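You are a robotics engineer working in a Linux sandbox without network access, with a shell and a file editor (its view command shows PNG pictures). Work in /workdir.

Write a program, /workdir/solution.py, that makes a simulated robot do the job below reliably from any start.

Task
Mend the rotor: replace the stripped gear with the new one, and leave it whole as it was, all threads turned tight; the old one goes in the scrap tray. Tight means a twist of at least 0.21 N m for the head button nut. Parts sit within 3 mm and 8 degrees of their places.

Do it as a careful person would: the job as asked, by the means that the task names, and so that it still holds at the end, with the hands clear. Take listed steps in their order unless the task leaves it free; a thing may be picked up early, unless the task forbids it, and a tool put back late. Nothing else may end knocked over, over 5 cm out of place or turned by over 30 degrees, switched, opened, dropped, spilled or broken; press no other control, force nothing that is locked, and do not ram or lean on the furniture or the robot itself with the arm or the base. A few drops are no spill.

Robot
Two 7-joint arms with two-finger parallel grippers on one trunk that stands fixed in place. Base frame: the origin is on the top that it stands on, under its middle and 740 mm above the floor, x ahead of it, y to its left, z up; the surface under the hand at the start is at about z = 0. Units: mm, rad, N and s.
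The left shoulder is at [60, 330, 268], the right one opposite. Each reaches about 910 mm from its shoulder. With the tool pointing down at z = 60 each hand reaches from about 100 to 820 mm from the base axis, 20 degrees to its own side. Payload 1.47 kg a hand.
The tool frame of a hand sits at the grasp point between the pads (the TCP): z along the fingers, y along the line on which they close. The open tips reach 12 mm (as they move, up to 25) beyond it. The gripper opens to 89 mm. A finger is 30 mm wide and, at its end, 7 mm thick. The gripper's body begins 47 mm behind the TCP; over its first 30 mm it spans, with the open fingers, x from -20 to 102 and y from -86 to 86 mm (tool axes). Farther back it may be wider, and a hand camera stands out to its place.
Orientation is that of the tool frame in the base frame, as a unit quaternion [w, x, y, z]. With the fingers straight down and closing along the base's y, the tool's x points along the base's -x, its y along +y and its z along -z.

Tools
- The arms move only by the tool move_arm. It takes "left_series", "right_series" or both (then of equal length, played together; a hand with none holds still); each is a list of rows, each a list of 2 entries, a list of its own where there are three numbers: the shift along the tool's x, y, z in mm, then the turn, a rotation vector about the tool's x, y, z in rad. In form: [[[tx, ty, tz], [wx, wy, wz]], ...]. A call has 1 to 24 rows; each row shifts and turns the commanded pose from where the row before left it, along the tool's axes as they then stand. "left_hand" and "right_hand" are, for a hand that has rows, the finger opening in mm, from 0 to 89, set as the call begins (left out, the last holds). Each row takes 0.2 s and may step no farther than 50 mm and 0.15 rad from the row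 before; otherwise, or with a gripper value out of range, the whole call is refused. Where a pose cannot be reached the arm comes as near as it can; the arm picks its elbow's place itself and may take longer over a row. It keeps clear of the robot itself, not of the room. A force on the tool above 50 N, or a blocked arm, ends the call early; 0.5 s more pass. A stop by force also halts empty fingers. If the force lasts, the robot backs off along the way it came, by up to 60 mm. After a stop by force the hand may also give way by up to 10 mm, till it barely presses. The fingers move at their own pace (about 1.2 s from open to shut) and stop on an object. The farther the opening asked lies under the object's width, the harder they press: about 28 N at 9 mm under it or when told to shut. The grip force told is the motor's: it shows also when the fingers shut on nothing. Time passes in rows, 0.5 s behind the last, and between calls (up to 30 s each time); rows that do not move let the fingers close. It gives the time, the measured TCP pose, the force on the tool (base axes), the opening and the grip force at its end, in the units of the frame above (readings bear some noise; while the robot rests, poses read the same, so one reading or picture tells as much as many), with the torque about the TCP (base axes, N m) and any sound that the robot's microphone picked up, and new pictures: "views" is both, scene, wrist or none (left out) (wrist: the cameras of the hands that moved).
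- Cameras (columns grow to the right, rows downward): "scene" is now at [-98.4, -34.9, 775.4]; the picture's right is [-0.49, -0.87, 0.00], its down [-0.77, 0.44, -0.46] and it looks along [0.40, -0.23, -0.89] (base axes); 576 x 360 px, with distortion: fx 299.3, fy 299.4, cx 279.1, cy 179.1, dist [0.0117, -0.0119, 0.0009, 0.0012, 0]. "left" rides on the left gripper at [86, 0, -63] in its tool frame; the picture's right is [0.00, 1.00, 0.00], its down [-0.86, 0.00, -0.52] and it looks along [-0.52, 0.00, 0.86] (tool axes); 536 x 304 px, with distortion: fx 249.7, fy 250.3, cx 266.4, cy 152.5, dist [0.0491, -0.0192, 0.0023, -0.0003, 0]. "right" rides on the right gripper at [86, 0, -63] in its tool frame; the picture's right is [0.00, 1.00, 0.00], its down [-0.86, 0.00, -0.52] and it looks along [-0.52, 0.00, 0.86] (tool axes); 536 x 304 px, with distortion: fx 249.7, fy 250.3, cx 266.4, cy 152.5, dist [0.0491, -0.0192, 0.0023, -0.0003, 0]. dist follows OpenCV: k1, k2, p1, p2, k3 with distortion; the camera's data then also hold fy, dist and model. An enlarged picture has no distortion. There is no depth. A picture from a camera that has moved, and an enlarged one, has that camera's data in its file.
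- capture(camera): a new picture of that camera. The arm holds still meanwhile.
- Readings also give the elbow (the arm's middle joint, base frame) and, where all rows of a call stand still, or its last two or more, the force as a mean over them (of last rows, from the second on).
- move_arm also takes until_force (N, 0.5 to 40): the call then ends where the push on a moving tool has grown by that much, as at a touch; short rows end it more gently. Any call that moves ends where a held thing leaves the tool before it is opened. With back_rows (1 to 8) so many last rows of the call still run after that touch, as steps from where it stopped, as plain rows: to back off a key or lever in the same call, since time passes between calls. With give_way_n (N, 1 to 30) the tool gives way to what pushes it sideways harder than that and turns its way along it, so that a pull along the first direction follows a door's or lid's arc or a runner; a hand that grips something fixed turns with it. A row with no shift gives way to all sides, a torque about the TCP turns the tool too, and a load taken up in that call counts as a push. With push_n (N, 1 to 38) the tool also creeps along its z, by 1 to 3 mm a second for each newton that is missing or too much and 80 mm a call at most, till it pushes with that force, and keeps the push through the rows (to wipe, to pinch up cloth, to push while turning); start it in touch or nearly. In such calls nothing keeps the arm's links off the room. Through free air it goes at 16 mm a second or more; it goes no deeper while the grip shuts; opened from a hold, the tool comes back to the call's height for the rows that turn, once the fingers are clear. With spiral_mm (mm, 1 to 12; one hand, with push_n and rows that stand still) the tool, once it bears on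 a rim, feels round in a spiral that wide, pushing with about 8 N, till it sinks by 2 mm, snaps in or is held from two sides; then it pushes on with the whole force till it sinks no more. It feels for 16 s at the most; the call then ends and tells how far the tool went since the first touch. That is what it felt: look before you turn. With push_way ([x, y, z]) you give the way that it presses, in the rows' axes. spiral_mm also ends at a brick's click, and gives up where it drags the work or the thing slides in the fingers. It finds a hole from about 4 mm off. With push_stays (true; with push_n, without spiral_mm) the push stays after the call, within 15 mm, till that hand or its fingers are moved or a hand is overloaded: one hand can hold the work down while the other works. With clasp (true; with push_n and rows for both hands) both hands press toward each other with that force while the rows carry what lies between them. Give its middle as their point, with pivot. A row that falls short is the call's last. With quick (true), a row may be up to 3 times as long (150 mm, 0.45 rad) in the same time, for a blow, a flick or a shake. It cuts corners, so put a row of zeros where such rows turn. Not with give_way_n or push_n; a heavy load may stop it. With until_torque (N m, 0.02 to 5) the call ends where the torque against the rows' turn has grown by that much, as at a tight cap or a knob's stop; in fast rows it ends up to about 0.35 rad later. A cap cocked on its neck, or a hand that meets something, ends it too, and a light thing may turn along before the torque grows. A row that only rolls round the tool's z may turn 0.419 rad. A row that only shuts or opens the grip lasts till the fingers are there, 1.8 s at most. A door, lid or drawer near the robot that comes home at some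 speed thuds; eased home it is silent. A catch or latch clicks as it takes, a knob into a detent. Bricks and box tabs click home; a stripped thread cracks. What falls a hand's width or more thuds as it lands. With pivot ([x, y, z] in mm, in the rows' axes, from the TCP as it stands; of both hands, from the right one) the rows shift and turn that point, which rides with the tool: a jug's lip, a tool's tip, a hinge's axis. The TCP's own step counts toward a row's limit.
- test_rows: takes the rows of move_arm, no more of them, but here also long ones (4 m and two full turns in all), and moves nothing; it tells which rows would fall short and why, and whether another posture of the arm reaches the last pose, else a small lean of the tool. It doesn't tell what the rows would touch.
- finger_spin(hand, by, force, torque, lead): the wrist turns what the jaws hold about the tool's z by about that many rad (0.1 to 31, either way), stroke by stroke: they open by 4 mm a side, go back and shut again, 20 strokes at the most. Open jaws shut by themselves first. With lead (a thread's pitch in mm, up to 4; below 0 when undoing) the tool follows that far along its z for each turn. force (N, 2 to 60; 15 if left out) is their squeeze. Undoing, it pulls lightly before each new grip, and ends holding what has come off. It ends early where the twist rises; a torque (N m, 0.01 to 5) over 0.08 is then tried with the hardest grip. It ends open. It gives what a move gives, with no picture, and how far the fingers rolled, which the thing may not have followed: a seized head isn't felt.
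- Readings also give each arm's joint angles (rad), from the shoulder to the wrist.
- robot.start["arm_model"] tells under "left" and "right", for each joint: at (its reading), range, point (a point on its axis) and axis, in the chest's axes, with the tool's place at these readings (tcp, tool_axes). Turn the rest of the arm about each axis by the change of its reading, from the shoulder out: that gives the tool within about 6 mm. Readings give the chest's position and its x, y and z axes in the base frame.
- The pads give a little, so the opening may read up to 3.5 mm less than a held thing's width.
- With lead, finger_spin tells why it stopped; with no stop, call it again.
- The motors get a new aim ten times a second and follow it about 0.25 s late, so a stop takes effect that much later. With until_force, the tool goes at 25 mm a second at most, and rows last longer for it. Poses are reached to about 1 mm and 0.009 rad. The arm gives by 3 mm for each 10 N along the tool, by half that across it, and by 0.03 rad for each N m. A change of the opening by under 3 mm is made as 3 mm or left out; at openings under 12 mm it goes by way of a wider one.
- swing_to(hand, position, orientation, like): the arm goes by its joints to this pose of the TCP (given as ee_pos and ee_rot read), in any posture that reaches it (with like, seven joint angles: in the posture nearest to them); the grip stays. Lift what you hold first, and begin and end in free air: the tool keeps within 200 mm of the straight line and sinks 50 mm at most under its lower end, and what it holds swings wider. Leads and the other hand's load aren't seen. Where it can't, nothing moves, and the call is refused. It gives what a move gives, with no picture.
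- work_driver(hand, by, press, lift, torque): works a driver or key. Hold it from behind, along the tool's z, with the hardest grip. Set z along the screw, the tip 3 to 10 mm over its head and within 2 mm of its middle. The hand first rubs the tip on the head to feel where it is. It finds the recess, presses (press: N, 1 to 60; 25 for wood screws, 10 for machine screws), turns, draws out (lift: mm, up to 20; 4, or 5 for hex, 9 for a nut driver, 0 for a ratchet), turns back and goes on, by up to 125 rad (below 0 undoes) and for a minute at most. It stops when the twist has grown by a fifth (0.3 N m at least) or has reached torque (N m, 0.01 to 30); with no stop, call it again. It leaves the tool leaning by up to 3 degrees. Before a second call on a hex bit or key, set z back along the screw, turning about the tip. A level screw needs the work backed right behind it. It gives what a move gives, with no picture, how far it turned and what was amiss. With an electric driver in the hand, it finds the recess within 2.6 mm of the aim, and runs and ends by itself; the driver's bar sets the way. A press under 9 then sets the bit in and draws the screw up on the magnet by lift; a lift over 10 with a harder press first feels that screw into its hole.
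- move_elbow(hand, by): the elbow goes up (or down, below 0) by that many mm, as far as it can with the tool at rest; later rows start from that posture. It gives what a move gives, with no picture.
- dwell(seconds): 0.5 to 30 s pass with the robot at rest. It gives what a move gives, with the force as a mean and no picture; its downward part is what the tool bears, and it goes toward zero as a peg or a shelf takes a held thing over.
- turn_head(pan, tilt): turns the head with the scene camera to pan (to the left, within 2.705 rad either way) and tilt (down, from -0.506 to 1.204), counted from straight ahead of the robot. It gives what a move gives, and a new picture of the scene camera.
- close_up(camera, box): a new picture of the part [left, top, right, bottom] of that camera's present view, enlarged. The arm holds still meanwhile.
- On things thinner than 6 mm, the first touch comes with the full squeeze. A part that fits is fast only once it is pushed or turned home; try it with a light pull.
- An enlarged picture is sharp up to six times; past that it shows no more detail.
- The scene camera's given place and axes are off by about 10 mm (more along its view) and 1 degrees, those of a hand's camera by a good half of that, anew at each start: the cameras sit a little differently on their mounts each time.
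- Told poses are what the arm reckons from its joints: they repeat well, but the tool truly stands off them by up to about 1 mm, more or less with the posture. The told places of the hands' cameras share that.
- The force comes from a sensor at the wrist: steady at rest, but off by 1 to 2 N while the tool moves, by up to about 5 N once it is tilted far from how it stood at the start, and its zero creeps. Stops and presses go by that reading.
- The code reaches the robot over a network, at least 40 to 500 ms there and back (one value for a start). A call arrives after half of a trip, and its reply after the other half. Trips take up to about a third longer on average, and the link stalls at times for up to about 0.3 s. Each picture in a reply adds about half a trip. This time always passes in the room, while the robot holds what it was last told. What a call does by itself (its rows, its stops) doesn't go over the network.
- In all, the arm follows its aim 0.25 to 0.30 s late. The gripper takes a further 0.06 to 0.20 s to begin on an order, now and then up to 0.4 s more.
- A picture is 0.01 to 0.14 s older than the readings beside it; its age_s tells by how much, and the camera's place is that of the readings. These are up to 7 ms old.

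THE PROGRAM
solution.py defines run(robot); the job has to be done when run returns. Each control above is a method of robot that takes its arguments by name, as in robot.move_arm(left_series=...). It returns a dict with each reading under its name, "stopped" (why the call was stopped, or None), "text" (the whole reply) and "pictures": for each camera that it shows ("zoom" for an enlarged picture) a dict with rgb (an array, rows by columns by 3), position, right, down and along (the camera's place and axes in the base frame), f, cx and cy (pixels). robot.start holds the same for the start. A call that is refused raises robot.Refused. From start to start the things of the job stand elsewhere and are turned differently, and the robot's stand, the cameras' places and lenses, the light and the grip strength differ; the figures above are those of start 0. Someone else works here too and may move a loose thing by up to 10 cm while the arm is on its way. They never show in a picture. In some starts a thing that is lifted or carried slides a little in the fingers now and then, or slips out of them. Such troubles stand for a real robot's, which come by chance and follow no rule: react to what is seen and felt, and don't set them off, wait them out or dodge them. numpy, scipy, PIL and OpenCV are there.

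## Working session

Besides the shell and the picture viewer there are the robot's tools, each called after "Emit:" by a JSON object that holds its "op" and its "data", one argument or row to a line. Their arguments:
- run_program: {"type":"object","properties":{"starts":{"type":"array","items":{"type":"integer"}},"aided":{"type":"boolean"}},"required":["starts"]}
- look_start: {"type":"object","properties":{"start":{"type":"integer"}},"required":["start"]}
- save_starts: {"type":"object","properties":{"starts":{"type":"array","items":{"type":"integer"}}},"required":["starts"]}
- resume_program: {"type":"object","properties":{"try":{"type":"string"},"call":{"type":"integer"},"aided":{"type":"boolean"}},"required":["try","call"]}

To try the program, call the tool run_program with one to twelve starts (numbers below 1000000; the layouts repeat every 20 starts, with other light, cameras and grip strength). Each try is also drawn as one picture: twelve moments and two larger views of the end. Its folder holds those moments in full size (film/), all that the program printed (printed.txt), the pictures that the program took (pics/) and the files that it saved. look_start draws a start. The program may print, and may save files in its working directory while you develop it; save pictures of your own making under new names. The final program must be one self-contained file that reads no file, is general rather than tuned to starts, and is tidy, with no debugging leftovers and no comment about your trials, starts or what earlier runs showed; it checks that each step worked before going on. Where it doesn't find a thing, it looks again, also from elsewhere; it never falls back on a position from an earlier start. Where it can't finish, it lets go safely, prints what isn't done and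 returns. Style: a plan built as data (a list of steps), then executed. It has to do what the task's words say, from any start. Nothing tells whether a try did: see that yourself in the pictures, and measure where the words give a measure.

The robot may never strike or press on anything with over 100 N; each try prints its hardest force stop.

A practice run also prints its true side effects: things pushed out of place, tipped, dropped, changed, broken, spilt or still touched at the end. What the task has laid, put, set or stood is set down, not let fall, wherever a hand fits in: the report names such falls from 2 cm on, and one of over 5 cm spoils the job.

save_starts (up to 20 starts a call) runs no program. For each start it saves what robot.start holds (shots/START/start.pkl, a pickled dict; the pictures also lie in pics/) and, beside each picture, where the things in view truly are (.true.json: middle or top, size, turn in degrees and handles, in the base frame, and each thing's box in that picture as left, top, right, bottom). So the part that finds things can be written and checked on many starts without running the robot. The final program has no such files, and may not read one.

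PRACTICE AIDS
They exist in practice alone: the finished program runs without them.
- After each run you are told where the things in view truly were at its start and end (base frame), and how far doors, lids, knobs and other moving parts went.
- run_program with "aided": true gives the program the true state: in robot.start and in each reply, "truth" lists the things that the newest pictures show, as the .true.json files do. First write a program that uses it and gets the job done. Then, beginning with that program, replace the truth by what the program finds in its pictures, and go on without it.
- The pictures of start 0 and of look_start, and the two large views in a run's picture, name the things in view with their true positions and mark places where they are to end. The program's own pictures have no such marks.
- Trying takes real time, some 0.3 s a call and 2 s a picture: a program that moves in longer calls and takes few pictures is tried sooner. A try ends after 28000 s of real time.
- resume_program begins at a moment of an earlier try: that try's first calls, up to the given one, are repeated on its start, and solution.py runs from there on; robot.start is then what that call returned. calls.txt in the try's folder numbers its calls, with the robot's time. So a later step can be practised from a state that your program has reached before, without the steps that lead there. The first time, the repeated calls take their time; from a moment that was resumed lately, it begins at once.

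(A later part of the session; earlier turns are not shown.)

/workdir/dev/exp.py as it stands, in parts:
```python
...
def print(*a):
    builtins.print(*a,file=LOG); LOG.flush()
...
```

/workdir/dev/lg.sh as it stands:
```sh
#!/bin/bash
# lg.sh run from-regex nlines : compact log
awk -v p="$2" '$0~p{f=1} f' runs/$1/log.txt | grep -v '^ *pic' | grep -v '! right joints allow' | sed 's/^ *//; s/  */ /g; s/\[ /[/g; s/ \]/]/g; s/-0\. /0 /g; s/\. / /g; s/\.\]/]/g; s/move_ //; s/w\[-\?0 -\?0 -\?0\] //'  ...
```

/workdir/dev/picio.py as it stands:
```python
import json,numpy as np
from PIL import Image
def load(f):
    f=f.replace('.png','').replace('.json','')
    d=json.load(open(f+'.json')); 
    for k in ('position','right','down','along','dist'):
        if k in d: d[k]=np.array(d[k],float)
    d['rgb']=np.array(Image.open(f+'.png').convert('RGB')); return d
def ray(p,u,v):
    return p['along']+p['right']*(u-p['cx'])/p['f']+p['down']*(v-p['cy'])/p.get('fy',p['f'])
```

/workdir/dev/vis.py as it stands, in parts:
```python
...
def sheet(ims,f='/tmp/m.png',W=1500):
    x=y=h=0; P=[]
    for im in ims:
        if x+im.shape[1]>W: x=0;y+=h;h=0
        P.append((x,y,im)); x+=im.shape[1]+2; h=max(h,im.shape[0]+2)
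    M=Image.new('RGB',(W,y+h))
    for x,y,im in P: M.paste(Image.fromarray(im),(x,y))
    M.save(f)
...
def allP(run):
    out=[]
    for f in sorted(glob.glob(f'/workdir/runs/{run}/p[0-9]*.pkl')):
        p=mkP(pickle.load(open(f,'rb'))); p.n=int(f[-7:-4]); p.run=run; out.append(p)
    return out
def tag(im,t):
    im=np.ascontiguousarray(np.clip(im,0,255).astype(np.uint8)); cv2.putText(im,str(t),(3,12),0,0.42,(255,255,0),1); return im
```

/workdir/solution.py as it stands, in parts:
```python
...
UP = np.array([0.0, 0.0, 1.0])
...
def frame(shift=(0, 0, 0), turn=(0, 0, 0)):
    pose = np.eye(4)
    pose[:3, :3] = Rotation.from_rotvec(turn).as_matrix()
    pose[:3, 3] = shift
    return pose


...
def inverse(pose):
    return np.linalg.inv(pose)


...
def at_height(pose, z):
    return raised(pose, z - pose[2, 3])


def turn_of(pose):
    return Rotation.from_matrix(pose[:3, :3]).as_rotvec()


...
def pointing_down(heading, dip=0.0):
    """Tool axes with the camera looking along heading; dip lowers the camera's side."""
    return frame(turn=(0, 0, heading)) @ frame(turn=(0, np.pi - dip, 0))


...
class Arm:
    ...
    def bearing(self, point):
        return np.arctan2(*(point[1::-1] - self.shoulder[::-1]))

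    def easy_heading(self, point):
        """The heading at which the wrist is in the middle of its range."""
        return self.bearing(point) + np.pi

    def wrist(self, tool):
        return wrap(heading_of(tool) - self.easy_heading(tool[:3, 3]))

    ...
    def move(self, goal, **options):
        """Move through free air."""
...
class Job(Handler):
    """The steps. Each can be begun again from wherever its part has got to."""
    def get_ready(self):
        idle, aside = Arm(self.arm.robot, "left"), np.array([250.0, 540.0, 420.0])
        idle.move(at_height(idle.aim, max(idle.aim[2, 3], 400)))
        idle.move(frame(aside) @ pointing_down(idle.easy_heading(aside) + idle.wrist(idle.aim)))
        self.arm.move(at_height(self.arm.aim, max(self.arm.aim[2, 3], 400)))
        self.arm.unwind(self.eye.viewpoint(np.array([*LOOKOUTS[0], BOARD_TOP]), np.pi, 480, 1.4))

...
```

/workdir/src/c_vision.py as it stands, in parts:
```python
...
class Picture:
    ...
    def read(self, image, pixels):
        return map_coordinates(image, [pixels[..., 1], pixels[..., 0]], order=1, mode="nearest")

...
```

View /tmp/m.png

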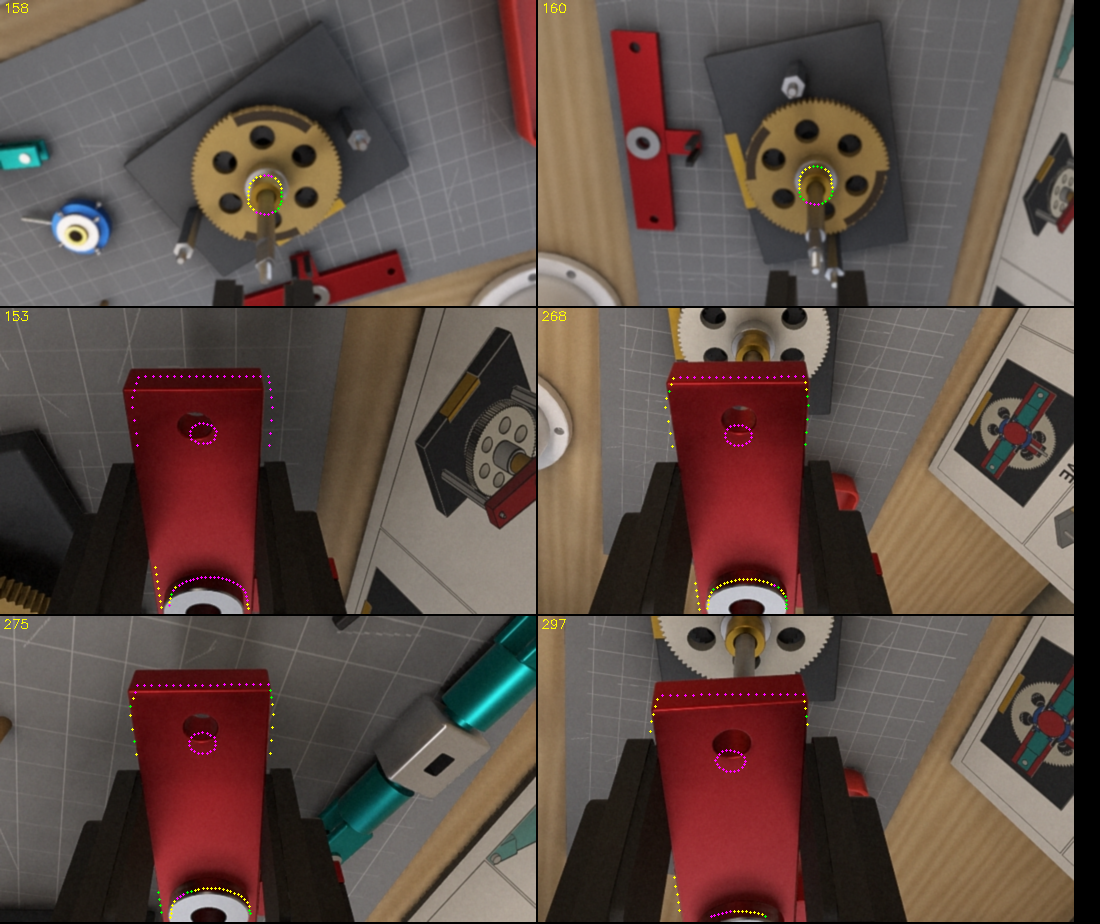

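```bash
cd /workdir; dev/lg.sh 018_start17 "> mount hub" 400 190 | grep -v "^fit\|spot\|RAISED\|close_up" | head -90
```

```text
> mount hub
> take_for_mounting hub
> get_hold hub
> pick_up hub
> locate hub
#328 t576.7 n11 d[270.3 -74.5 26.8] w[-0.12 0.19 1.29] p[422.1, 61.4, 235.3] F[0.3, 0.4, -0.4] Mz-0.02 gap42.8/0.0 q7 0.977 
#329 t577.6 n1 d[0 0 0] p[421.7, 60.9, 235.5] F[0.3, 0.1, -0.5] Mz-0.02 gap42.8/0.0 q7 0.974 
#331 t580.9 n13 d[-3.6 -53.1 -0.8] w[0.35 0 -1.77] p[374.3, 99.9, 235.1] F[0.4, 0.2, -0.3] Mz0.02 gap42.8/0.0 q7 -0.984 
#332 t581.8 n1 d[0 0.2 -0.1] p[374.6, 99.8, 235.5] F[0.4, 0.4, -0.4] Mz0.01 gap42.8/0.1 q7 -0.983 
> settled hub [384.1 60.6 8 -89.5 0]
< settled [384.1 60.7 9 -89.5 0] 
< locate [384.1 60.7 9 -89.5 0] err [0.1 -0.3 0] 0.5
> best_grasp hub
< best_grasp ([384.1 60.7 9 -89.5 0],G24,[384.1 60.7 37.3 90.5 180],38.0) 
#334 t584.7 n3 d[-38.7 3.2 -9.2] w[-0.02 -0.19 0.2] {'right_hand': 38.0} p[383.6, 61.1, 239.5] F[-0.3, 0.3, -0.2] Mz-0.02 gap38.1/0.1 q7 -0.702 cpu1.5 
#335 t586.2 n4 d[0 0 157.7] {'right_hand': 38.0} p[383.5, 60.3, 81.7] F[0.3, 0.5, -0.7] Mz-0.01 gap38.1/0.1 q7 -0.719 
> still_there hub
< still_there True [384.1 60.7 9 -89.5 0] err [0.1 -0.3 0] 0.5
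> reach_down hub [384.1 60.7 37.3 90.5 180]
#337 t588.9 n2 d[0 0 45] {'until_force': 5} p[383.5, 60.5, 36.7] F[0.1, 0.4, -0.5] Mz-0.01 gap38.1/0.0 q7 -0.719 
> still_there hub
< still_there True [384.1 60.7 9 -89.5 0] err [0.1 -0.3 0] 0.5
#339 t590.5 n1 d[0 0 0] {'right_hand': 13.0} p[383.4, 60.3, 37.6] F[0.3, 0.3, -0.2] Mz-0.02 gap24.1/28.1 q7 -0.719 
#340 t591.5 n2 d[0 0 -20] p[383.1, 60.2, 57.0] F[0.3, 0.4, -1.7] Mz-0.01 gap24.1/28.0 q7 -0.716 
~ hub [383 61 29 -89] tilt 0
< pick_up held hub [383.1 60.6 28.4 -89.1 0] err [0.1 -0.4 -0.6] -0.1
< get_hold held hub [383.1 60.6 28.4 -89.1 0] err [0.1 -0.4 -0.6] -0.1
< take_for_mounting held hub [383.1 60.6 28.4 -89.1 0] err [0.1 -0.4 -0.6] -0.1
> slide_on hub
> over_mast hub [0.4 0 28.6 -180 179.8]
#341 t593.2 n7 d[0 0 -182.7] p[383.4, 60.5, 200.3] F[0.0, 0.4, -0.6] Mz-0.01 gap12.9/0.0 q7 -0.707 STOP stopped in row 6 (right hand): the held thing left the tool; the commanded pose is now
~ hub [468 34 0 -119] tilt 91
DRIFT hub [-27.7 84.2 171.8] tilt 91 yaw -30
> recover hub
#342 t594.6 n4 d[0 0 0] p[383.4, 60.5, 200.2] F[-0.1, 0.4, -0.5] Mz0.0 gap12.9/0.0 q7 -0.707 
DRIFT hub [-27.7 83.2 171.7] tilt 91 yaw -30
#343 t595.8 n2 d[-0.1 0 -39.7] p[383.2, 60.0, 239.7] F[0.1, 0.1, -0.5] Mz-0.01 gap12.9/0.0 q7 -0.707 
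> find_on_mast hub
#344 t599.4 n15 d[-204.4 117.3 -30.4] w[-0.07 0.08 1.93] p[284.1, -198.4, 264.4] F[0.3, 0.5, -0.5] Mz-0.02 gap12.9/0.0 q7 0.888 
#346 t603.2 n15 d[-3.9 -54.9 -0.4] w[0.15 0 -1.99] p[243.9, -147.6, 264.8] F[0.2, 0.2, -0.5] Mz-0.01 gap12.9/0.0 q7 -0.686 
< find_on_mast False 
> search_for hub
#348 t607.2 n14 d[35.6 -12.9 -122] w[-0.36 0.3 1.61] p[238.8, -129.7, 392.0] F[0.2, 0.6, -0.5] Mz-0.04 gap12.9/0.0 q7 0.785 
#351 t609.8 n6 d[79.2 -250 31] p[324.7, 120.2, 392.0] F[0.5, 0.5, -0.3] Mz-0.03 gap12.9/0.2 q7 1.262 
< search_for [466.2 34.6 7.8 -118.4 0] err [-0.8 0.6 7.8] 0.6
> look_round
#354 t612.5 n6 d[-79.2 250 -31] p[239.0, -130.6, 391.4] F[0.3, 0.4, -0.3] Mz-0.04 gap12.9/0.1 q7 0.775 
#357 t615.6 n6 d[79.2 -250 31] p[324.7, 119.8, 391.8] F[0.2, 0.1, -0.7] Mz-0.01 gap12.9/0.2 q7 1.262 
> mount hub
> take_for_mounting hub
> get_hold hub
> pick_up hub
> locate hub
#360 t618.1 n6 d[131.8 79 204.6] w[-0.05 -0.18 0.16] p[505.0, 28.9, 235.5] F[0.0, 0.2, 0.0] Mz-0.01 gap12.9/0.0 q7 1.108 
#362 t621.6 n13 d[-3.9 -53.3 -0.7] w[0.35 0 -1.77] p[464.5, 73.4, 234.5] F[0.4, 0.1, -0.2] Mz0.01 gap12.9/0.1 q7 -0.745 
> settled hub [466.6 31.9 1.6 -118.7 0]
< settled [466.5 31.9 0 -118.7 0] 
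< locate [466.5 31.9 0 -118.7 0] err [-0.5 -2.1 0] 0.3
> best_grasp hub
< best_grasp ([466.5 31.9 0 -118.7 0],G18x,[449.7 1.2 28.3 61.3 180],32.0) 
#364 t624.8 n6 d[-71.7 -1.3 -13.5] w[-0.05 -0.19 0.56] {'right_hand': 32.0} p[449.9, 0.3, 239.9] F[0.1, 0.5, -0.1] Mz0.0 gap32.0/0.1 q7 -0.255 cpu1.3 
#365 t626.2 n4 d[0 0 166.7] {'right_hand': 32.0} p[450.0, 2.1, 73.3] F[0.1, 0.2, -0.3] Mz0.0 gap32.0/0.0 q7 -0.082 
> still_there hub
< still_there True [466.5 31.9 0 -118.7 0] err [-0.5 -2.1 0] 0.3
> reach_down hub [449.7 1.2 28.3 61.3 180]
#367 t628.2 n2 d[-0.1 0 45] {'until_force': 5} p[449.4, 1.1, 52.5] F[0.2, 0.3, -0.3] Mz-0.01 gap32.0/0.1 q7 -0.042 STOP stopped in row 2 (right hand): the force on the tool changed by as muc
> recover hub
#368 t629.8 n4 d[0 0 0] p[449.6, 1.2, 52.8] F[0.3, 0.2, -0.3] Mz-0.01 gap32.0/0.1 q7 -0.044 
#369 t632.4 n10 d[-0.1 -0.5 -187.5] p[448.9, 1.3, 240.7] F[0.1, 0.2, -0.4] Mz0.0 gap32.0/0.0 q7 -0.255 
> find_on_mast hub
#370 t635.2 n11 d[-213.3 104.2 -31.5] w[-0.05 0.08 1.41] p[284.2, -198.9, 264.4] F[0.1, 0.4, -0.3] Mz-0.02 gap32.0/0.1 q7 0.438 
#372 t639.0 n15 d[-3.9 -54.9 -0.4] w[0.14 0 -1.99] p[244.0, -147.7, 265.2] F[0.3, 0.3, -0.6] Mz0.0 gap32.0/0.0 q7 -1.105 
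< find_on_mast False 
> search_for hub
#374 t643.0 n14 d[35.6 -12.8 -122] w[-0.36 0.3 1.61] p[239.5, -129.6, 391.3] F[0.2, 0.4, -0.6] Mz-0.03 gap32.0/0.1 q7 0.305 
#377 t645.4 n6 d[79.2 -250 31] p[322.8, 120.6, 391.5] F[0.2, 0.2, -0.4] Mz-0.01 gap32.0/0.0 q7 0.644 
#378 t646.2 n1 d[0.7 0 0] p[324.2, 119.8, 391.3] F[0.1, 0.2, -0.7] Mz-0.02 gap32.0/0.0 q7 0.642 
< search_for [465.8 34.2 7.7 -118.3 0] err [-1.2 0.2 7.7] 0.7
> look_round
#381 t648.9 n6 d[-79.2 250 -31] p[239.9, -130.2, 391.6] F[0.2, 0.2, -0.6] Mz-0.02 gap32.0/0.0 q7 0.309 
#384 t651.8 n6 d[79.2 -250 31.1] p[324.1, 119.8, 391.3] F[0.2, 0.3, -0.4] Mz-0.03 gap32.0/0.0 q7 0.658 
> mount hub
> take_for_mounting hub
> get_hold hub
> pick_up hub
> locate hub
#387 t654.4 n6 d[131.5 79.4 204.6] w[-0.05 -0.18 0.16] p[504.8, 28.9, 234.7] F[-0.1, 0.7, -0.5] Mz-0.02 gap32.0/0.0 q7 0.445 
#389 t657.8 n13 d[-4.1 -53.1 -0.8] w[0.35 0 -1.77] p[463.5, 73.4, 234.4] F[0.1, 0.3, -0.2] Mz0.0 gap32.0/0.1 q7 -1.234 
> settled hub [466.7 32.1 1.7 -118.7 0]
< settled [466.7 32.1 0 -118.7 0] 
```

```bash
cd /workdir; for r in 018_start11 018_start17 018_start6; do grep -B4 -A3 "left the tool" runs/$r/log.txt | grep -v "RAISED\|^ *[<>]\|DRIFT\|^--" | sed 's/^ *//; s/  */ /g' | cut -c1-150; echo; done; grep -h DRIFT runs/018*/log.txt | sed 's/^ *//; s/  */ /g' | awk '{print $2,$3}' | sort | uniq -c | sort -rn | head -0; for r in runs/018*; do echo $r $(grep DRIFT $r/log.txt | sed 's/^ *DRIFT//; s/  */ /g' | awk '{k=$1; if(!(k in s)){s[k]=1; printf "%s; ", $0}}'); done
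```

```text
#240 t495.4 move_ n7 d[ 0.3 18.6 -183.8] w[-0. 0. 0.] p[178.0, -47.5, 239.5] F[-0.4, 0.7, -0.4] Mz-0.01 gap19.1/0.0 q7 -0.168 STOP stopped in row 7 (r
! heard: thud
~ bridge [182.5 -81.8 9. -91. ] tilt 0
#241 t497.0 move_ n4 d[0. 0. 0.] w[0. 0. 0.] p[178.1, -47.5, 239.4] F[-0.5, 0.6, -0.4] Mz-0.01 gap19.1/0.0 q7 -0.168 
#356 t703.5 move_ n7 d[ -0. 0. -181.6] w[-0. 0. 0.] p[378.2, 163.6, 200.1] F[0.0, 0.6, -0.6] Mz0.02 gap20.5/0.2 q7 0.066 STOP stopped in row 6 (right 
~ nut [494. 129. 0. -15.] tilt 0
#357 t705.1 move_ n4 d[0. 0. 0.] w[0. 0. 0.] p[378.0, 164.5, 200.6] F[0.0, 0.3, -0.4] Mz0.01 gap20.5/0.0 q7 0.066 

#246 t452.3 move_ n7 d[ -0. 0. -184.1] w[-0. 0. -0.] p[368.1, -162.8, 179.9] F[-0.2, 0.3, -0.3] Mz-0.02 gap18.7/0.1 q7 -0.346 STOP stopped in row 5 (r
~ bridge [ 369.4 -178.3 9. -112. ] tilt 0
#247 t453.8 move_ n4 d[0. 0. 0.] w[0. 0. 0.] p[368.4, -162.8, 180.1] F[0.3, 0.4, -0.6] Mz-0.02 gap18.7/0.0 q7 -0.346 
#341 t593.2 move_ n7 d[ 0. -0. -182.7] w[-0. -0. -0.] p[383.4, 60.5, 200.3] F[0.0, 0.4, -0.6] Mz-0.01 gap12.9/0.0 q7 -0.707 STOP stopped in row 6 (rig
~ hub [ 468. 34. 0. -119.] tilt 91
#342 t594.6 move_ n4 d[0. 0. 0.] w[0. 0. 0.] p[383.4, 60.5, 200.2] F[-0.1, 0.4, -0.5] Mz0.0 gap12.9/0.0 q7 -0.707 

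#159 t304.5 move_ n3 d[ -0. 0.2 134.5] w[ 0. 0. -0.] {'until_force': 5} p[305.8, -115.0, 106.2] F[-0.3, 0.4, -0.2] Mz0.0 gap43.9/0.0 q7 -0.604 
#160 t307.3 move_ n8 d[0. 0. 0.] w[0. 0. 0.] {'give_way_n': 2, 'right_hand': 19.0} p[304.7, -115.2, 106.3] F[-0.8, 0.4, -0.3] Mz0.02 gap30.0/27.9 q7 -
#161 t308.9 move_ n3 d[ 0. 0. -97.] w[-0. 0. 0.] {'until_force': 9} p[304.9, -115.2, 135.4] F[0.0, 0.4, 0.1] Mz-0.01 gap19.2/0.1 q7 -0.59 STOP stopped
#162 t310.3 move_ n4 d[0. 0. 0.] w[0. 0. 0.] {'give_way_n': 1} p[304.9, -115.2, 135.4] F[-0.4, 0.4, -0.1] Mz-0.01 gap19.2/0.1 q7 -0.59 

runs/018_start1 new gear [ 3.5 -0.5 9.1] tilt 0 yaw -0; swashplate [-0.2 0.1 5. ] tilt 1 yaw -1;
runs/018_start11 new gear [ 2.4 -1.1 8.3] tilt 1 yaw 0; bridge [-0.1 -1.4 -0.8] tilt -6 yaw 0; swashplate [-0.9 -0.3 4.1] tilt -0 yaw 1; nut [ 27.1 117.9 170. ] tilt -0 yaw -0;
runs/018_start13 new gear [ 1.2 -1.3 6.9] tilt 1 yaw 0; bridge [ 0.5 -1.1 -0.6] tilt -6 yaw 0; swashplate [-0.9 0.1 4.6] tilt 1 yaw 0;
runs/018_start14 new gear [ 0.6 -0.3 0.2] tilt 1 yaw -7;
runs/018_start15 nut [-0.5 -0.8 2.9] tilt 8 yaw -0; swashplate [-2.5 -0. 0.1] tilt -0 yaw 1; new gear [-2.3 0.2 1.1] tilt -0 yaw 5; collar [ 0. -0.4 0.6] tilt 3 yaw 0; bridge [-14.5 -0.3 23.8] tilt -1 yaw -0;
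runs/018_start16 collar [16.1 -0.3 25.7] tilt -0 yaw 0;
runs/018_start17 new gear [ 0.7 -0.5 0.3] tilt 1 yaw -6; bridge [ 19.5 4.5 144. ] tilt -0 yaw -7; swashplate [ 0.2 -0. 4.2] tilt -0 yaw -1; driver [-0. 0.2 -2.6] tilt -0 yaw -0; hub [-27.7 84.2 171.8] tilt 91 yaw -30;
runs/018_start19 bridge [ 0.3 -0.4 -1.4] tilt -6 yaw -0;
runs/018_start2 new gear [-0.4 0.4 0.9] tilt 1 yaw -6; swashplate [-0.5 0.5 4.5] tilt -0 yaw 0;
runs/018_start3 driver [ 0.1 -0.7 3.6] tilt -0 yaw -0; swashplate [0.3 0.2 4.5] tilt -0 yaw -0; nut [-1.3 1.4 0.2] tilt -11 yaw -0;
runs/018_start6 hub [ 0. -1.2 2.9] tilt -0 yaw -0; bridge [-0.2 -1.4 28.8] tilt -0 yaw 1; new gear [ 1.5 -0.3 8.9] tilt 1 yaw -1; collar [-0.5 -0.5 -0.2] tilt -3 yaw 0; swashplate [0.9 0.2 4. ] tilt 1 yaw -0;
runs/018_start9 collar [40. -0.3 63.2] tilt -0 yaw -0;
```

```bash
cd /workdir; dev/lg.sh 018_start1 "> slide_on new gear" 44 180 | grep -v close_up; echo; dev/lg.sh 018_start13 "> slide_on bridge" 100 180 | grep -v "close_up" | head -32;  dev/lg.sh 018_start13 "> slide_on swash" 100 180 | grep -v "close_up" | sed -n 12,34p
```

```text
> slide_on new gear
> over_mast new gear [0 -6 39.5 -90 148.1]
#201 t420.6 n7 d[-72 6.9 -156.8] p[132.5, 58.2, 240.4] F[0.0, -0.1, -1.2] Mz0.03 gap28.0/28.1 q7 0.836 
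~ new gear [131 57 191 106] tilt 8
DRIFT new gear [3.1 -1 8.9] tilt 0 yaw -0
#202 t424.4 n15 d[-87.9 198.7 57.1] w[-0.86 -0.09 -1.69] p[297.9, -144.9, 239.0] F[0.0, 0.0, -1.3] Mz0.02 gap28.0/28.0 q7 -0.923 
~ new gear [301 -149 198 -146] tilt 1
#203 t425.3 n1 d[0 0 -0.4] p[297.8, -144.7, 239.9] F[0.1, 0.1, -1.1] Mz0.02 gap28.0/27.9 q7 -0.922 
> rotor_in_place
fit 6s/1p agree 0.96 d[1.5 -1.4 -0.1] w[0 0 0.1] -> [299.1 -148.8 9.4 -145.1 0]
< rotor_in_place True held new gear [301.1 -149.5 200.3 -145.3 0.2] err [0.1 -0.5 1.3] 0.7
< over_mast held new gear [301.1 -149.5 200.3 -145.3 0.2] err [0.1 -0.5 1.3] 0.7
> check_hold
fit 9s/1p agree 0.69 d[0.4 -0.5 -1] w[0 0 -0.2] -> [300.5 -149.3 199.3 -145.4 0.2]
< check_hold True held new gear [301.1 -149.5 200.3 -145.3 0.2] err [0.1 -0.5 1.3] 0.7
#206 t427.0 n1 d[12.7 0 20.4] p[298.1, -143.9, 216.4] F[-0.2, 0.0, -1.0] Mz0.04 gap28.0/28.4 q7 -0.892 
~ new gear [301 -148 175 -146] tilt 1
> sink new gear 0.0
#207 t433.4 n4 d[73.1 0 117.5] {'until_force': 4} p[297.9, -144.1, 83.3] F[-0.2, -0.6, 0.8] Mz0.02 gap28.0/28.3 q7 -0.689 STOP stopped in row 4 (right hand): the force on the tool 
~ new gear [301 -149 43 -146] tilt 0
< sink True held new gear [301.2 -149 43.7 -145.4 0.2] err [0.2 0 0.7] 0.6
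< slide_on held new gear [301.2 -149 43.7 -145.4 0.2] err [0.2 0 0.7] 0.6
> check_hold
fit 9s/1p agree 0.63 d[0.3 -1 -1.2] w[0 0 0.5] -> [300.3 -148.3 42.6 -144.9 0.2]
< check_hold True held new gear [301.2 -149 43.7 -145.4 0.2] err [0.2 0 0.7] 0.6
> let_go
#209 t434.9 n1 d[0 0 0] {'right_hand': 39.3} p[297.9, -144.1, 83.3] F[0.1, -0.1, -0.3] Mz0.03 gap39.2/0.0 q7 -0.689 
#210 t436.1 n2 d[-10.5 0 -17] p[297.6, -144.2, 103.5] F[0.0, -0.1, -0.4] Mz0.03 gap39.2/0.1 q7 -0.73 
#211 t437.7 n4 d[-72 -0.2 -116.2] p[297.3, -144.8, 239.9] F[0.0, -0.3, -0.4] Mz0.04 gap39.2/0.2 q7 -0.939 
> sits_right new gear
fit 9s/1p agree 0.80 d[0.5 -0.1 -2.3] w[0 0 -1.4] -> [300.7 -149.2 41.1 -146.7 0]
< sits_right True 
> mount collar
> take_for_mounting collar
> get_hold collar
> pick_up collar
> locate collar
#213 t442.8 n20 d[41.2 -55.6 -12] w[0.36 0.75 1.97] p[253.8, -71.7, 236.5] F[0.1, -0.1, -0.4] Mz0.03 gap39.2/0.1 q7 0.878 
#215 t446.5 n13 d[-3.8 -53.6 -0.8] w[0.34 0 -1.77] p[201.6, -39.8, 236.8] F[0.2, 0.0, -0.3] Mz0.04 gap39.2/0.0 q7 -0.768 

> slide_on bridge
> over_mast bridge [-34.7 0 27.6 -180 179.9]
#246 t523.6 n7 d[0.8 18.6 -183.6] p[172.8, -102.1, 239.7] F[0.0, 0.4, -1.7] Mz0.0 gap30.4/28.0 q7 -0.014 
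~ bridge [174.5 -136 212 -90] tilt 0
DRIFT bridge [0.7 -1 0] tilt -6 yaw 0
#247 t524.7 n1 d[0.2 0 0] p[172.8, -101.9, 240.4] F[0.5, 0.5, -1.9] Mz-0.01 gap30.4/28.1 q7 -0.012 
DRIFT bridge [0.4 -0.9 -0.4] tilt -6 yaw 0
#248 t526.6 n5 d[-30.6 125.5 7.4] w[0.1 -0.02 0.36] p[294.0, -150.4, 239.9] F[0.0, 0.5, -1.5] Mz0.0 gap30.4/28.0 q7 -0.061 
~ bridge [282.3 -182.5 209 -111] tilt 6
DRIFT bridge [0.4 0.5 3.2] tilt 6 yaw -0
#249 t527.7 n1 d[0 -0.6 -0] p[292.9, -149.8, 239.6] F[0.3, 0.5, -1.8] Mz0.0 gap30.4/27.7 q7 -0.059 
DRIFT bridge [-0.1 0.7 3.9] tilt 6 yaw -0
> rotor_in_place
fit 16s/1p agree 0.75 d[0 0.2 -0.1] w[0 0 0.2] -> [280.7 -182.6 8.5 -110.5 0]
< rotor_in_place True held bridge [280.7 -182.2 211.9 -110.6 0.2] err [-0.7 0.3 3.9] 0.4
< over_mast held bridge [280.7 -182.2 211.9 -110.6 0.2] err [-0.7 0.3 3.9] 0.4
> check_hold
fit 6s/1p agree 0.49 d[-0.3 0.5 -0.1] -> [281.2 -182.1 211.8 -110.6 0.2]
< check_hold True held bridge [280.7 -182.2 211.9 -110.6 0.2] err [-0.7 0.3 3.9] 0.4
#252 t530.0 n1 d[0.1 0 36.8] p[292.7, -149.6, 203.4] F[0.3, 0.0, -1.7] Mz0.0 gap30.4/28.1 q7 -0.047 
~ bridge [281.3 -182.5 172 -111] tilt 6
DRIFT bridge [-0.3 1 3.6] tilt 6 yaw -0
> sink bridge 0.0
#253 t533.3 n3 d[0.2 0 102] {'until_force': 4} p[292.2, -150.4, 150.4] F[0.2, 0.3, -1.9] Mz-0.01 gap30.4/27.9 q7 -0.042 STOP stopped in row 2 (right hand): the force on the tool ch
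~ bridge [281.3 -182.5 119 -111] tilt 5
DRIFT bridge [0.7 1.2 3.7] tilt 5 yaw -0
#254 t542.5 n4 d[0 0 0] {'push_n': 4, 'spiral_mm': 2} p[291.9, -149.7, 108.7] F[0.4, 1.0, -0.3] Mz0.0 gap30.4/28.5 q7 -0.028 STOP stopped in row 4 (right hand): it sank and bears a
! the right tool went since the first touch: [-0.2, 0.3, -39.9]
~ bridge [281.3 -182.5 77 -111] tilt 5
DRIFT bridge [1.4 1 5.3] tilt 3 yaw -0
#255 t543.8 n1 d[0.3 -0.2 8.7] {'until_force': 4} p[291.8, -149.8, 108.5] F[0.6, 0.3, -1.4] Mz-0.02 gap30.4/27.6 q7 -0.03 STOP stopped in row 1 (right hand): the force on the tool 
~ bridge [280.3 -182.7 79 -110] tilt 3
fit 22s/1p agree 0.52 d[0.2 0.4 -0.4] w[0 0 0.3] -> [280.7 -182.8 8.2 -110.4 0]
< rotor_in_place True held swashplate [280.8 -183 209.2 -110.3 0.2] err [0.1 -0.1 4.2] -0.3
< over_mast held swashplate [280.8 -183 209.2 -110.3 0.2] err [0.1 -0.1 4.2] -0.3
> check_hold
fit 5s/1p agree 0.66 d[0.3 -0.6 -2.1] -> [280.2 -183 207.1 -110.3 0.2]
< check_hold True held swashplate [280.8 -183 207.1 -110.3 0.2] err [0.1 -0.1 2.1] -0.3
#279 t597.5 n1 d[-0.1 0 31.7] p[281.2, -183.6, 208.4] F[0.1, -0.1, -1.0] Mz0.01 gap43.9/26.4 q7 1.227 
~ swashplate [280.7 -183.9 173 -110] tilt 1
DRIFT swashplate [-0.3 0.5 2.7] tilt 1 yaw 0
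#280 t598.6 n1 d[-0.2 0 0] p[281.1, -183.6, 208.4] F[0.3, 0.3, -1.3] Mz-0.01 gap43.9/27.0 q7 1.227 
DRIFT swashplate [-0.2 0.5 2.7] tilt 1 yaw 0
> sink swashplate 0.0
#281 t603.1 n2 d[-0.4 0 88.1] {'until_force': 4} p[281.1, -182.8, 127.5] F[0.5, -0.2, 0.0] Mz-0.01 gap43.9/26.7 q7 1.23 STOP stopped in row 2 (right hand): the force on the tool ch
~ swashplate [280.7 -182.9 93 -110] tilt 1
#282 t609.9 n4 d[0 0 0] {'push_n': 4, 'spiral_mm': 2} p[280.6, -182.7, 127.5] F[0.7, -0.4, 0.1] Mz0.01 gap43.9/26.7 q7 1.225 STOP stopped in row 4 (right hand): it sank and bears a
! the right tool went since the first touch: [-0.5, 0.0, 0.0]
#283 t611.1 n1 d[0 0 7.2] {'until_force': 4} p[280.6, -182.6, 127.4] F[0.1, -0.1, -0.2] Mz0.0 gap43.9/27.3 q7 1.223 STOP stopped in row 1 (right hand): the force on the tool change
< sink True held swashplate [280.5 -182.4 94.7 -110.6 0.3] err [0.7 0.3 1.7] 0.4
< slide_on held swashplate [280.5 -182.4 94.7 -110.6 0.3] err [0.7 0.3 1.7] 0.4
> let_go
#284 t612.6 n1 d[0 0 0] {'right_hand': 56.0} p[280.6, -182.7, 127.4] F[0.5, 0.3, -0.7] Mz-0.01 gap56.0/0.0 q7 1.223 
#285 t613.9 n2 d[0.1 -0.1 -20] p[280.3, -182.9, 147.9] F[0.3, 0.4, -1.0] Mz-0.01 gap56.0/0.0 q7 1.22 
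#286 t615.4 n3 d[0.3 -0.4 -92.6] p[280.4, -182.4, 239.9] F[0.2, 0.2, -1.0] Mz-0.01 gap56.0/0.0 q7 1.22 
```

```bash
cd /workdir; cat > /tmp/a.py <<'E'
exec(open('/workdir/dev/vis.py').read())
A=allP('018_start17')
ps=[p for p in A if p.call in (349,352,353,361,363,366)]
ps+=[p for p in allP('018_start11') if p.call>357 and 'locate' in p.label][:2]
sheet([tag(p.rgb,p.call) for p in ps],W=1100)
E
python3 /tmp/a.py; grep -n "leaflet" -A12 shots/0/*/*right*.true.json shots/0/*.true.json 2>/dev/null | head -30; ls shots/0 shots/0/* | head
```

```text
shots/0/pics/000_right.true.json:1:{"time_s": 0.0, "things": [{"name": "mast stand", "centre": [282.0, -247.0, 88.0], "size": [170.0, 120.0, 157.0], "yaw": -72.0, "tilt": 0, "foot_top_z": [9.0, 166.0], "box": [398, -1, 537, 53]}, {"name": "tail drive gear", "centre": [282.0, -247.0, 39.0], "size": [72.0, 72.0, 8.0], "yaw": -72.0, "tilt": 0, "foot_top_z": [35.0, 43.0], "box": [466, 10, 471, 15]}, {"name": "new gear", "centre": [198.0, -52.0, 20.0], "size": [100.0, 100.0, 22.0], "yaw": -43.0, "tilt": 0, "foot_top_z": [9.0, 31.0]}, {"name": "bearing bridge", "centre": [294.0, -243.0, 96.0], "size": [152.0, 55.0, 34.0], "yaw": -72.0, "tilt": 0, "foot_top_z": [79.0, 113.0], "box": [434, -1, 537, 25]}, {"name": "swashplate", "centre": [294.0, -244.0, 105.0], "size": [44.0, 68.0, 24.0], "yaw": -72.0, "tilt": 0, "foot_top_z": [93.0, 117.0], "box": [518, 2, 532, 28]}, {"name": "swash driver", "centre": [282.0, -247.0, 124.0], "size": [48.0, 31.0, 14.0], "yaw": -72.0, "tilt": 0, "foot_top_z": [117.0, 131.0]}, {"name": "rotor hub", "centre": [282.0, -247.0, 145.0], "size": [148.0, 24.0, 20.0], "yaw": -72.0, "tilt": 0, "foot_top_z": [135.0, 155.0], "box": [471, -2, 537, 18]}, {"name": "head button nut", "centre": [282.0, -247.0, 163.0], "size":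 [32.0, 32.0, 16.0], "yaw": -72.0, "tilt": 0, "foot_top_z": [155.0, 171.0]}, {"name": "stripped gear", "centre": [282.0, -247.0, 54.0], "size": [100.0, 100.0, 22.0], "yaw": -72.0, "tilt": 0, "foot_top_z": [43.0, 65.0], "box": [448, 11, 499, 28]}, {"name": "scrap", "top": [317.0, -430.0, 13.0], "size": [134.0, 134.0], "yaw": -90.0}, {"name": "rotor leaflet", "centre": [553.0, -145.0, 133.0], "size": [420.0, 193.0, 265.0], "yaw": -93.0, "tilt": 0, "foot_top_z": [0.0, 265.0], "box": [337, 102, 538, 309]}, {"name": "scrap tray", "centre": [317.0, -430.0, 22.0], "size": [140.0, 140.0, 25.0], "yaw": -90.0, "tilt": 0, "foot_top_z": [9.0, 34.0], "box": [272, -1, 383, 71]}, {"name": "grey kit board", "centre": [287.0, -169.0, 11.0], "size": [730.0, 280.0, 21.0], "yaw": -90.0, "tilt": 0, "foot_top_z": [0.0, 21.0], "box": [247, -1, 537, 93]}]}
shots/0/start.pkl

shots/0:
pics
start.pkl

shots/0/pics:
000_left.json
000_left.png
000_left.true.json
```

View /tmp/m.png

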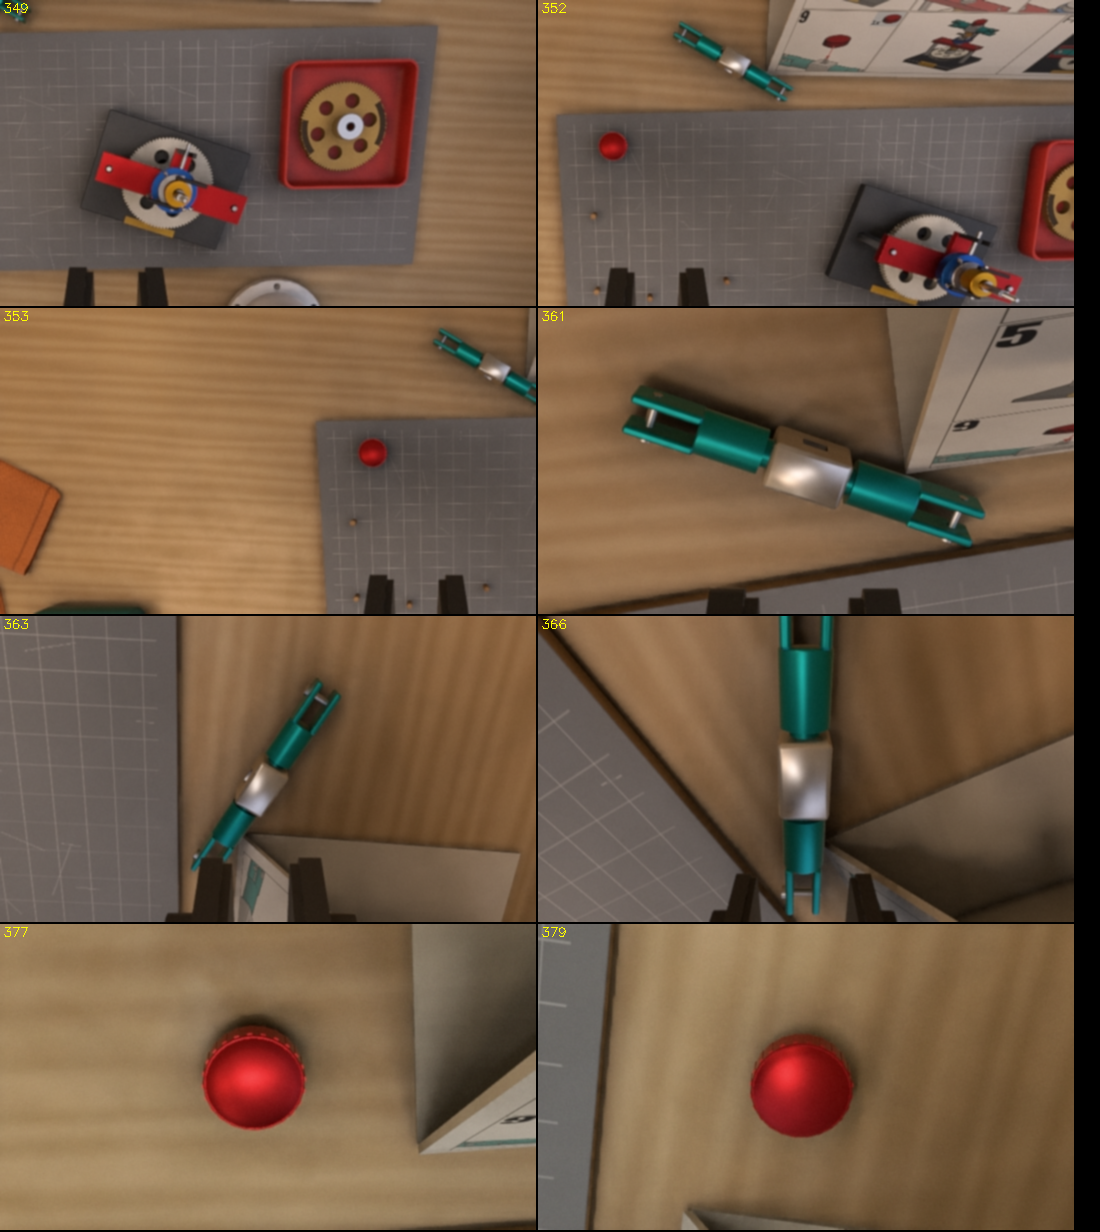

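```bash
cd /workdir; grep -l test_rows dev/*.py; grep -h -i "would\|reach" runs/00[1-8]*/printed.txt | sort | uniq -c | sort -rn | head -8 | cut -c1-300; grep -h "out of reach, appr" runs/01[5-8]*/log.txt | sed 's/.*(row [0-9]*: //; s/;.*//' | sort | uniq -c; grep -h "move_L" runs/018_start14/log.txt | cut -c1-200; cat runs/018_start14/calls.txt | head -5 | cut -c1-300
```

```text
     10 the arm is stretched
     22 the arm would meet the other arm
 #1 t1.6 move_L n1 d[  0.    0.  -15.2] w[0. 0. 0.]  p[315.1, -58.4, 400.4] F[0.4, 0.1, -0.1] Mz-0.01 gap88.8/0.0 q7 -2.152  
 #2 t6.2 move_L n14 d[-351.6  385.9  -20. ] w[-0.    0.   -1.82]  p[250.4, 539.4, 419.4] F[0.4, -0.2, 0.0] Mz0.0 gap88.8/0.1 q7 -1.618  
1 1.6 s move_arm
2 6.2 s move_arm
3 7.6 s move_arm
4 11.0 s swing_to
5 12.2 s move_arm
```

```bash
cd /workdir; cat src/[a-f]*.py > solution.py; cat >> solution.py <<'E'

import pickle
def run(robot):
    job=Job(robot); job.get_ready(); arm=job.arm
    def test(poses):
        rows=[]; cur=arm.aim
        for g in poses:
            spin=arm.wrist(g)-arm.wrist(cur)+arm.bearing(g[:3,3])-arm.bearing(cur[:3,3])
            mid=frame(turn=spin/2*UP)@cur; mid[:3,3]=(cur[:3,3]+g[:3,3])/2
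            for p in (mid,g):
                m=inverse(cur)@p; rows.append([m[:3,3].tolist(),turn_of(m).tolist()]); cur=p
        return robot.test_rows(right_series=rows)
    out=[]
    first=True
    for park in (0,1):
      if park:
        idle=Arm(robot,'left'); aside=np.array([60.,700,420]); idle.move(frame(aside)@pointing_down(idle.easy_heading(aside)+idle.wrist(idle.aim)))
      for name,c,dirs in (('L',(60,330),(-75,-45,-10)),('H',(0,0),(-30,0,30)),('R',(60,-330),(0,45))):
        if park and name!='L': continue
        for d in np.radians(dirs):
          for z,dip in ((40,0),(237,0),(237,-0.19),(40,.56)):
            for turn in (-1.6,-0.8,0,0.8,1.6):
                u=np.array([np.cos(d),np.sin(d)]); P=[]
                for r in (300,240,200,180,160,140,120,100,80):
                    p=np.r_[c+r*u,z]; P.append(frame(p)@pointing_down(arm.easy_heading(p)+turn,dip))
                try: rep=test([at_height(P[0],300)]+P)
                except robot.Refused as e: rep={'text':'REF '+str(e)}
                if first: print(rep); first=False
                out.append((park,name,round(np.degrees(d)),z,dip,turn,rep['text'],{k:v for k,v in rep.items() if k not in('text','pictures')}))
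    pickle.dump(out,open('out.pkl','wb'))
E
```

```text
(no output)
```

Emit:
{"op": "run_program", "data": {
  "starts": [14],
  "aided": true
}}

```text
start 14: the program crashed; ended at 96 s after 167 calls; force stops 0; side effects: none; picture: runs/019_start14/film.png
truly, at the start (base frame, mm): mast stand middle [293.0, -175.0, 88.0], turned -125.0 degrees; tail drive gear middle [293.0, -175.0, 39.0], turned -125.0 degrees; new gear middle [162.0, 47.0, 20.0], turned -120.0 degrees; bearing bridge middle [303.0, -183.0, 96.0], turned -125.0 degrees; swashplate middle [303.0, -182.0, 105.0], turned -125.0 degrees; swash driver middle [293.0, -175.0, 124.0], turned -125.0 degrees; rotor hub middle [293.0, -175.0, 145.0], turned -125.0 degrees; head button nut middle [293.0, -175.0, 163.0], turned -125.0 degrees; stripped gear middle [293.0, -175.0, 54.0], turned -125.0 degrees; scrap top [316.0, -391.0, 13.0], turned -90.0 degrees; scrap tray middle [316.0, -391.0, 22.0], turned -90.0 degrees; grey kit board middle [285.0, -131.0, 11.0], turned -90.0 degrees; rotor leaflet middle [556.0, -161.0, 133.0], turned -90.0 degrees
truly, at the end (base frame, mm): mast stand middle [293.0, -175.0, 88.0], turned -125.0 degrees; tail drive gear middle [293.0, -175.0, 39.0], turned -125.0 degrees; new gear middle [162.0, 47.0, 20.0], turned -120.0 degrees; bearing bridge middle [303.0, -183.0, 96.0], turned -125.0 degrees; swashplate middle [303.0, -182.0, 105.0], turned -125.0 degrees; swash driver middle [293.0, -175.0, 124.0], turned -125.0 degrees; rotor hub middle [293.0, -175.0, 145.0], turned -125.0 degrees; head button nut middle [293.0, -175.0, 163.0], turned -125.0 degrees; stripped gear middle [293.0, -175.0, 54.0], turned -125.0 degrees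; scrap top [316.0, -391.0, 13.0], turned -90.0 degrees; grey kit board middle [285.0, -131.0, 11.0], turned -90.0 degrees; sunscreen middle [-35.0, 485.0, 41.0], turned -100.0 degrees; stopwatch middle [-36.0, 566.0, 9.0], turned -75.0 degrees; rotor leaflet middle [556.0, -161.0, 133.0], turned -90.0 degrees; field tray middle [95.0, 530.0, 15.0], turned 0.0 degrees
uld meet the other arm; short by 7.0 mm and 0.0 rad; no clear posture reaches the last pose from here)', 'truth': [{'name': 'mast stand', 'centre': [293.0, -175.0, 88.0], 'size': [170.0, 120.0, 157.0], 'yaw': -125.0, 'tilt': 0, 'foot_top_z': [9.0, 166.0]}, {'name': 'tail drive gear', 'centre': [293.0, -175.0, 39.0], 'size': [72.0, 72.0, 8.0], 'yaw': -125.0, 'tilt': 0, 'foot_top_z': [35.0, 43.0]}, {'name': 'new gear', 'centre': [162.0, 47.0, 20.0], 'size': [100.0, 100.0, 22.0], 'yaw': -120.0, 'tilt': 0, 'foot_top_z': [9.0, 31.0]}, {'name': 'bearing bridge', 'centre': [303.0, -183.0, 96.0], 'size': [152.0, 55.0, 34.0], 'yaw': -125.0, 'tilt': 0, 'foot_top_z': [79.0, 113.0]}, {'name': 'swashplate', 'centre': [303.0, -182.0, 105.0], 'size': [44.0, 68.0, 24.0], 'yaw': -125.0, 'tilt': 0, 'foot_top_z': [93.0, 117.0]}, {'name': 'swash driver', 'centre': [293.0, -175.0, 124.0], 'size': [48.0, 31.0, 14.0], 'yaw': -125.0, 'tilt': 0, 'foot_top_z': [117.0, 131.0]}, {'name': 'rotor hub', 'centre': [293.0, -175.0, 145.0], 'size': [148.0, 24.0, 20.0], 'yaw': -125.0, 'tilt': 0, 'foot_top_z': [135.0, 155.0]}, {'name': 'head button nut', 'centre': [293.0, -175.0, 163.0], 'size': [32.0, 32.0, 16.0], 'yaw': -125.0, 'tilt': 0, 'foot_top_z': [155.0, 171.0]}, {'name': 'stripped gear', 'centre': [293.0, -175.0, 54.0], 'size': [100.0, 100.0, 22.0], 'yaw': -125.0, 'tilt': 0, 'foot_top_z': [43.0, 65.0]}, {'name': 'scrap', 'top': [316.0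, -391.0, 13.0], 'size': [134.0, 134.0], 'yaw': -90.0}, {'name': 'grey kit board', 'centre': [285.0, -131.0, 11.0], 'size': [730.0, 280.0, 21.0], 'yaw': -90.0, 'tilt': 0, 'foot_top_z': [0.0, 21.0]}, {'name': 'rotor leaflet', 'centre': [556.0, -161.0, 133.0], 'size': [420.0, 193.0, 265.0], 'yaw': -90.0, 'tilt': 0, 'foot_top_z': [0.0, 265.0]}], 'pictures': {}}
Traceback (most recent call last):
  File "solution.py", line 1399, in run
    idle=Arm(robot,'left'); aside=np.array([60.,700,420]); idle.move(frame(aside)@pointing_down(idle.easy_heading(aside)+idle.wrist(idle.aim)))
                                                           ~~~~~~~~~^^^^^^^^^^^^^^^^^^^^^^^^^^^^^^^^^^^^^^^^^^^^^^^^^^^^^^^^^^^^^^^^^^^^^^^^^^^
  File "solution.py", line 639, in move
    raise Trouble("a place is out of reach")
<run_path>.Trouble: a place is out of reach
```

```bash
cd /workdir; python3 - <<'E'
s=open('solution.py').read()
s=s.replace("for park in (0,1):","for park in (0,):").replace("if first: print(rep); first=False","pass").replace("rep['text'],{k:v for k,v in rep.items() if k not in('text','pictures')}","rep['text'],list(rep)")
open('solution.py','w').write(s)
E
```

```text
(no output)
```

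Emit:
{"op": "run_program", "data": {
  "starts": [14],
  "aided": true
}}

```text
start 14: the program ran to its end; ended at 80 s after 164 calls; force stops 0; side effects: none; picture: runs/020_start14/film.png
truly, at the start (base frame, mm): mast stand middle [293.0, -175.0, 88.0], turned -125.0 degrees; tail drive gear middle [293.0, -175.0, 39.0], turned -125.0 degrees; new gear middle [162.0, 47.0, 20.0], turned -120.0 degrees; bearing bridge middle [303.0, -183.0, 96.0], turned -125.0 degrees; swashplate middle [303.0, -182.0, 105.0], turned -125.0 degrees; swash driver middle [293.0, -175.0, 124.0], turned -125.0 degrees; rotor hub middle [293.0, -175.0, 145.0], turned -125.0 degrees; head button nut middle [293.0, -175.0, 163.0], turned -125.0 degrees; stripped gear middle [293.0, -175.0, 54.0], turned -125.0 degrees; scrap top [316.0, -391.0, 13.0], turned -90.0 degrees; scrap tray middle [316.0, -391.0, 22.0], turned -90.0 degrees; grey kit board middle [285.0, -131.0, 11.0], turned -90.0 degrees; rotor leaflet middle [556.0, -161.0, 133.0], turned -90.0 degrees
truly, at the end (base frame, mm): mast stand middle [293.0, -175.0, 88.0], turned -125.0 degrees; tail drive gear middle [293.0, -175.0, 39.0], turned -125.0 degrees; new gear middle [162.0, 47.0, 20.0], turned -120.0 degrees; bearing bridge middle [303.0, -183.0, 96.0], turned -125.0 degrees; swashplate middle [303.0, -182.0, 105.0], turned -125.0 degrees; swash driver middle [293.0, -175.0, 124.0], turned -125.0 degrees; rotor hub middle [293.0, -175.0, 145.0], turned -125.0 degrees; head button nut middle [293.0, -175.0, 163.0], turned -125.0 degrees; stripped gear middle [293.0, -175.0, 54.0], turned -125.0 degrees; scrap top [316.0, -391.0, 13.0], turned -90.0 degrees; grey kit board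 middle [285.0, -131.0, 11.0], turned -90.0 degrees; rotor leaflet middle [556.0, -161.0, 133.0], turned -90.0 degrees
```

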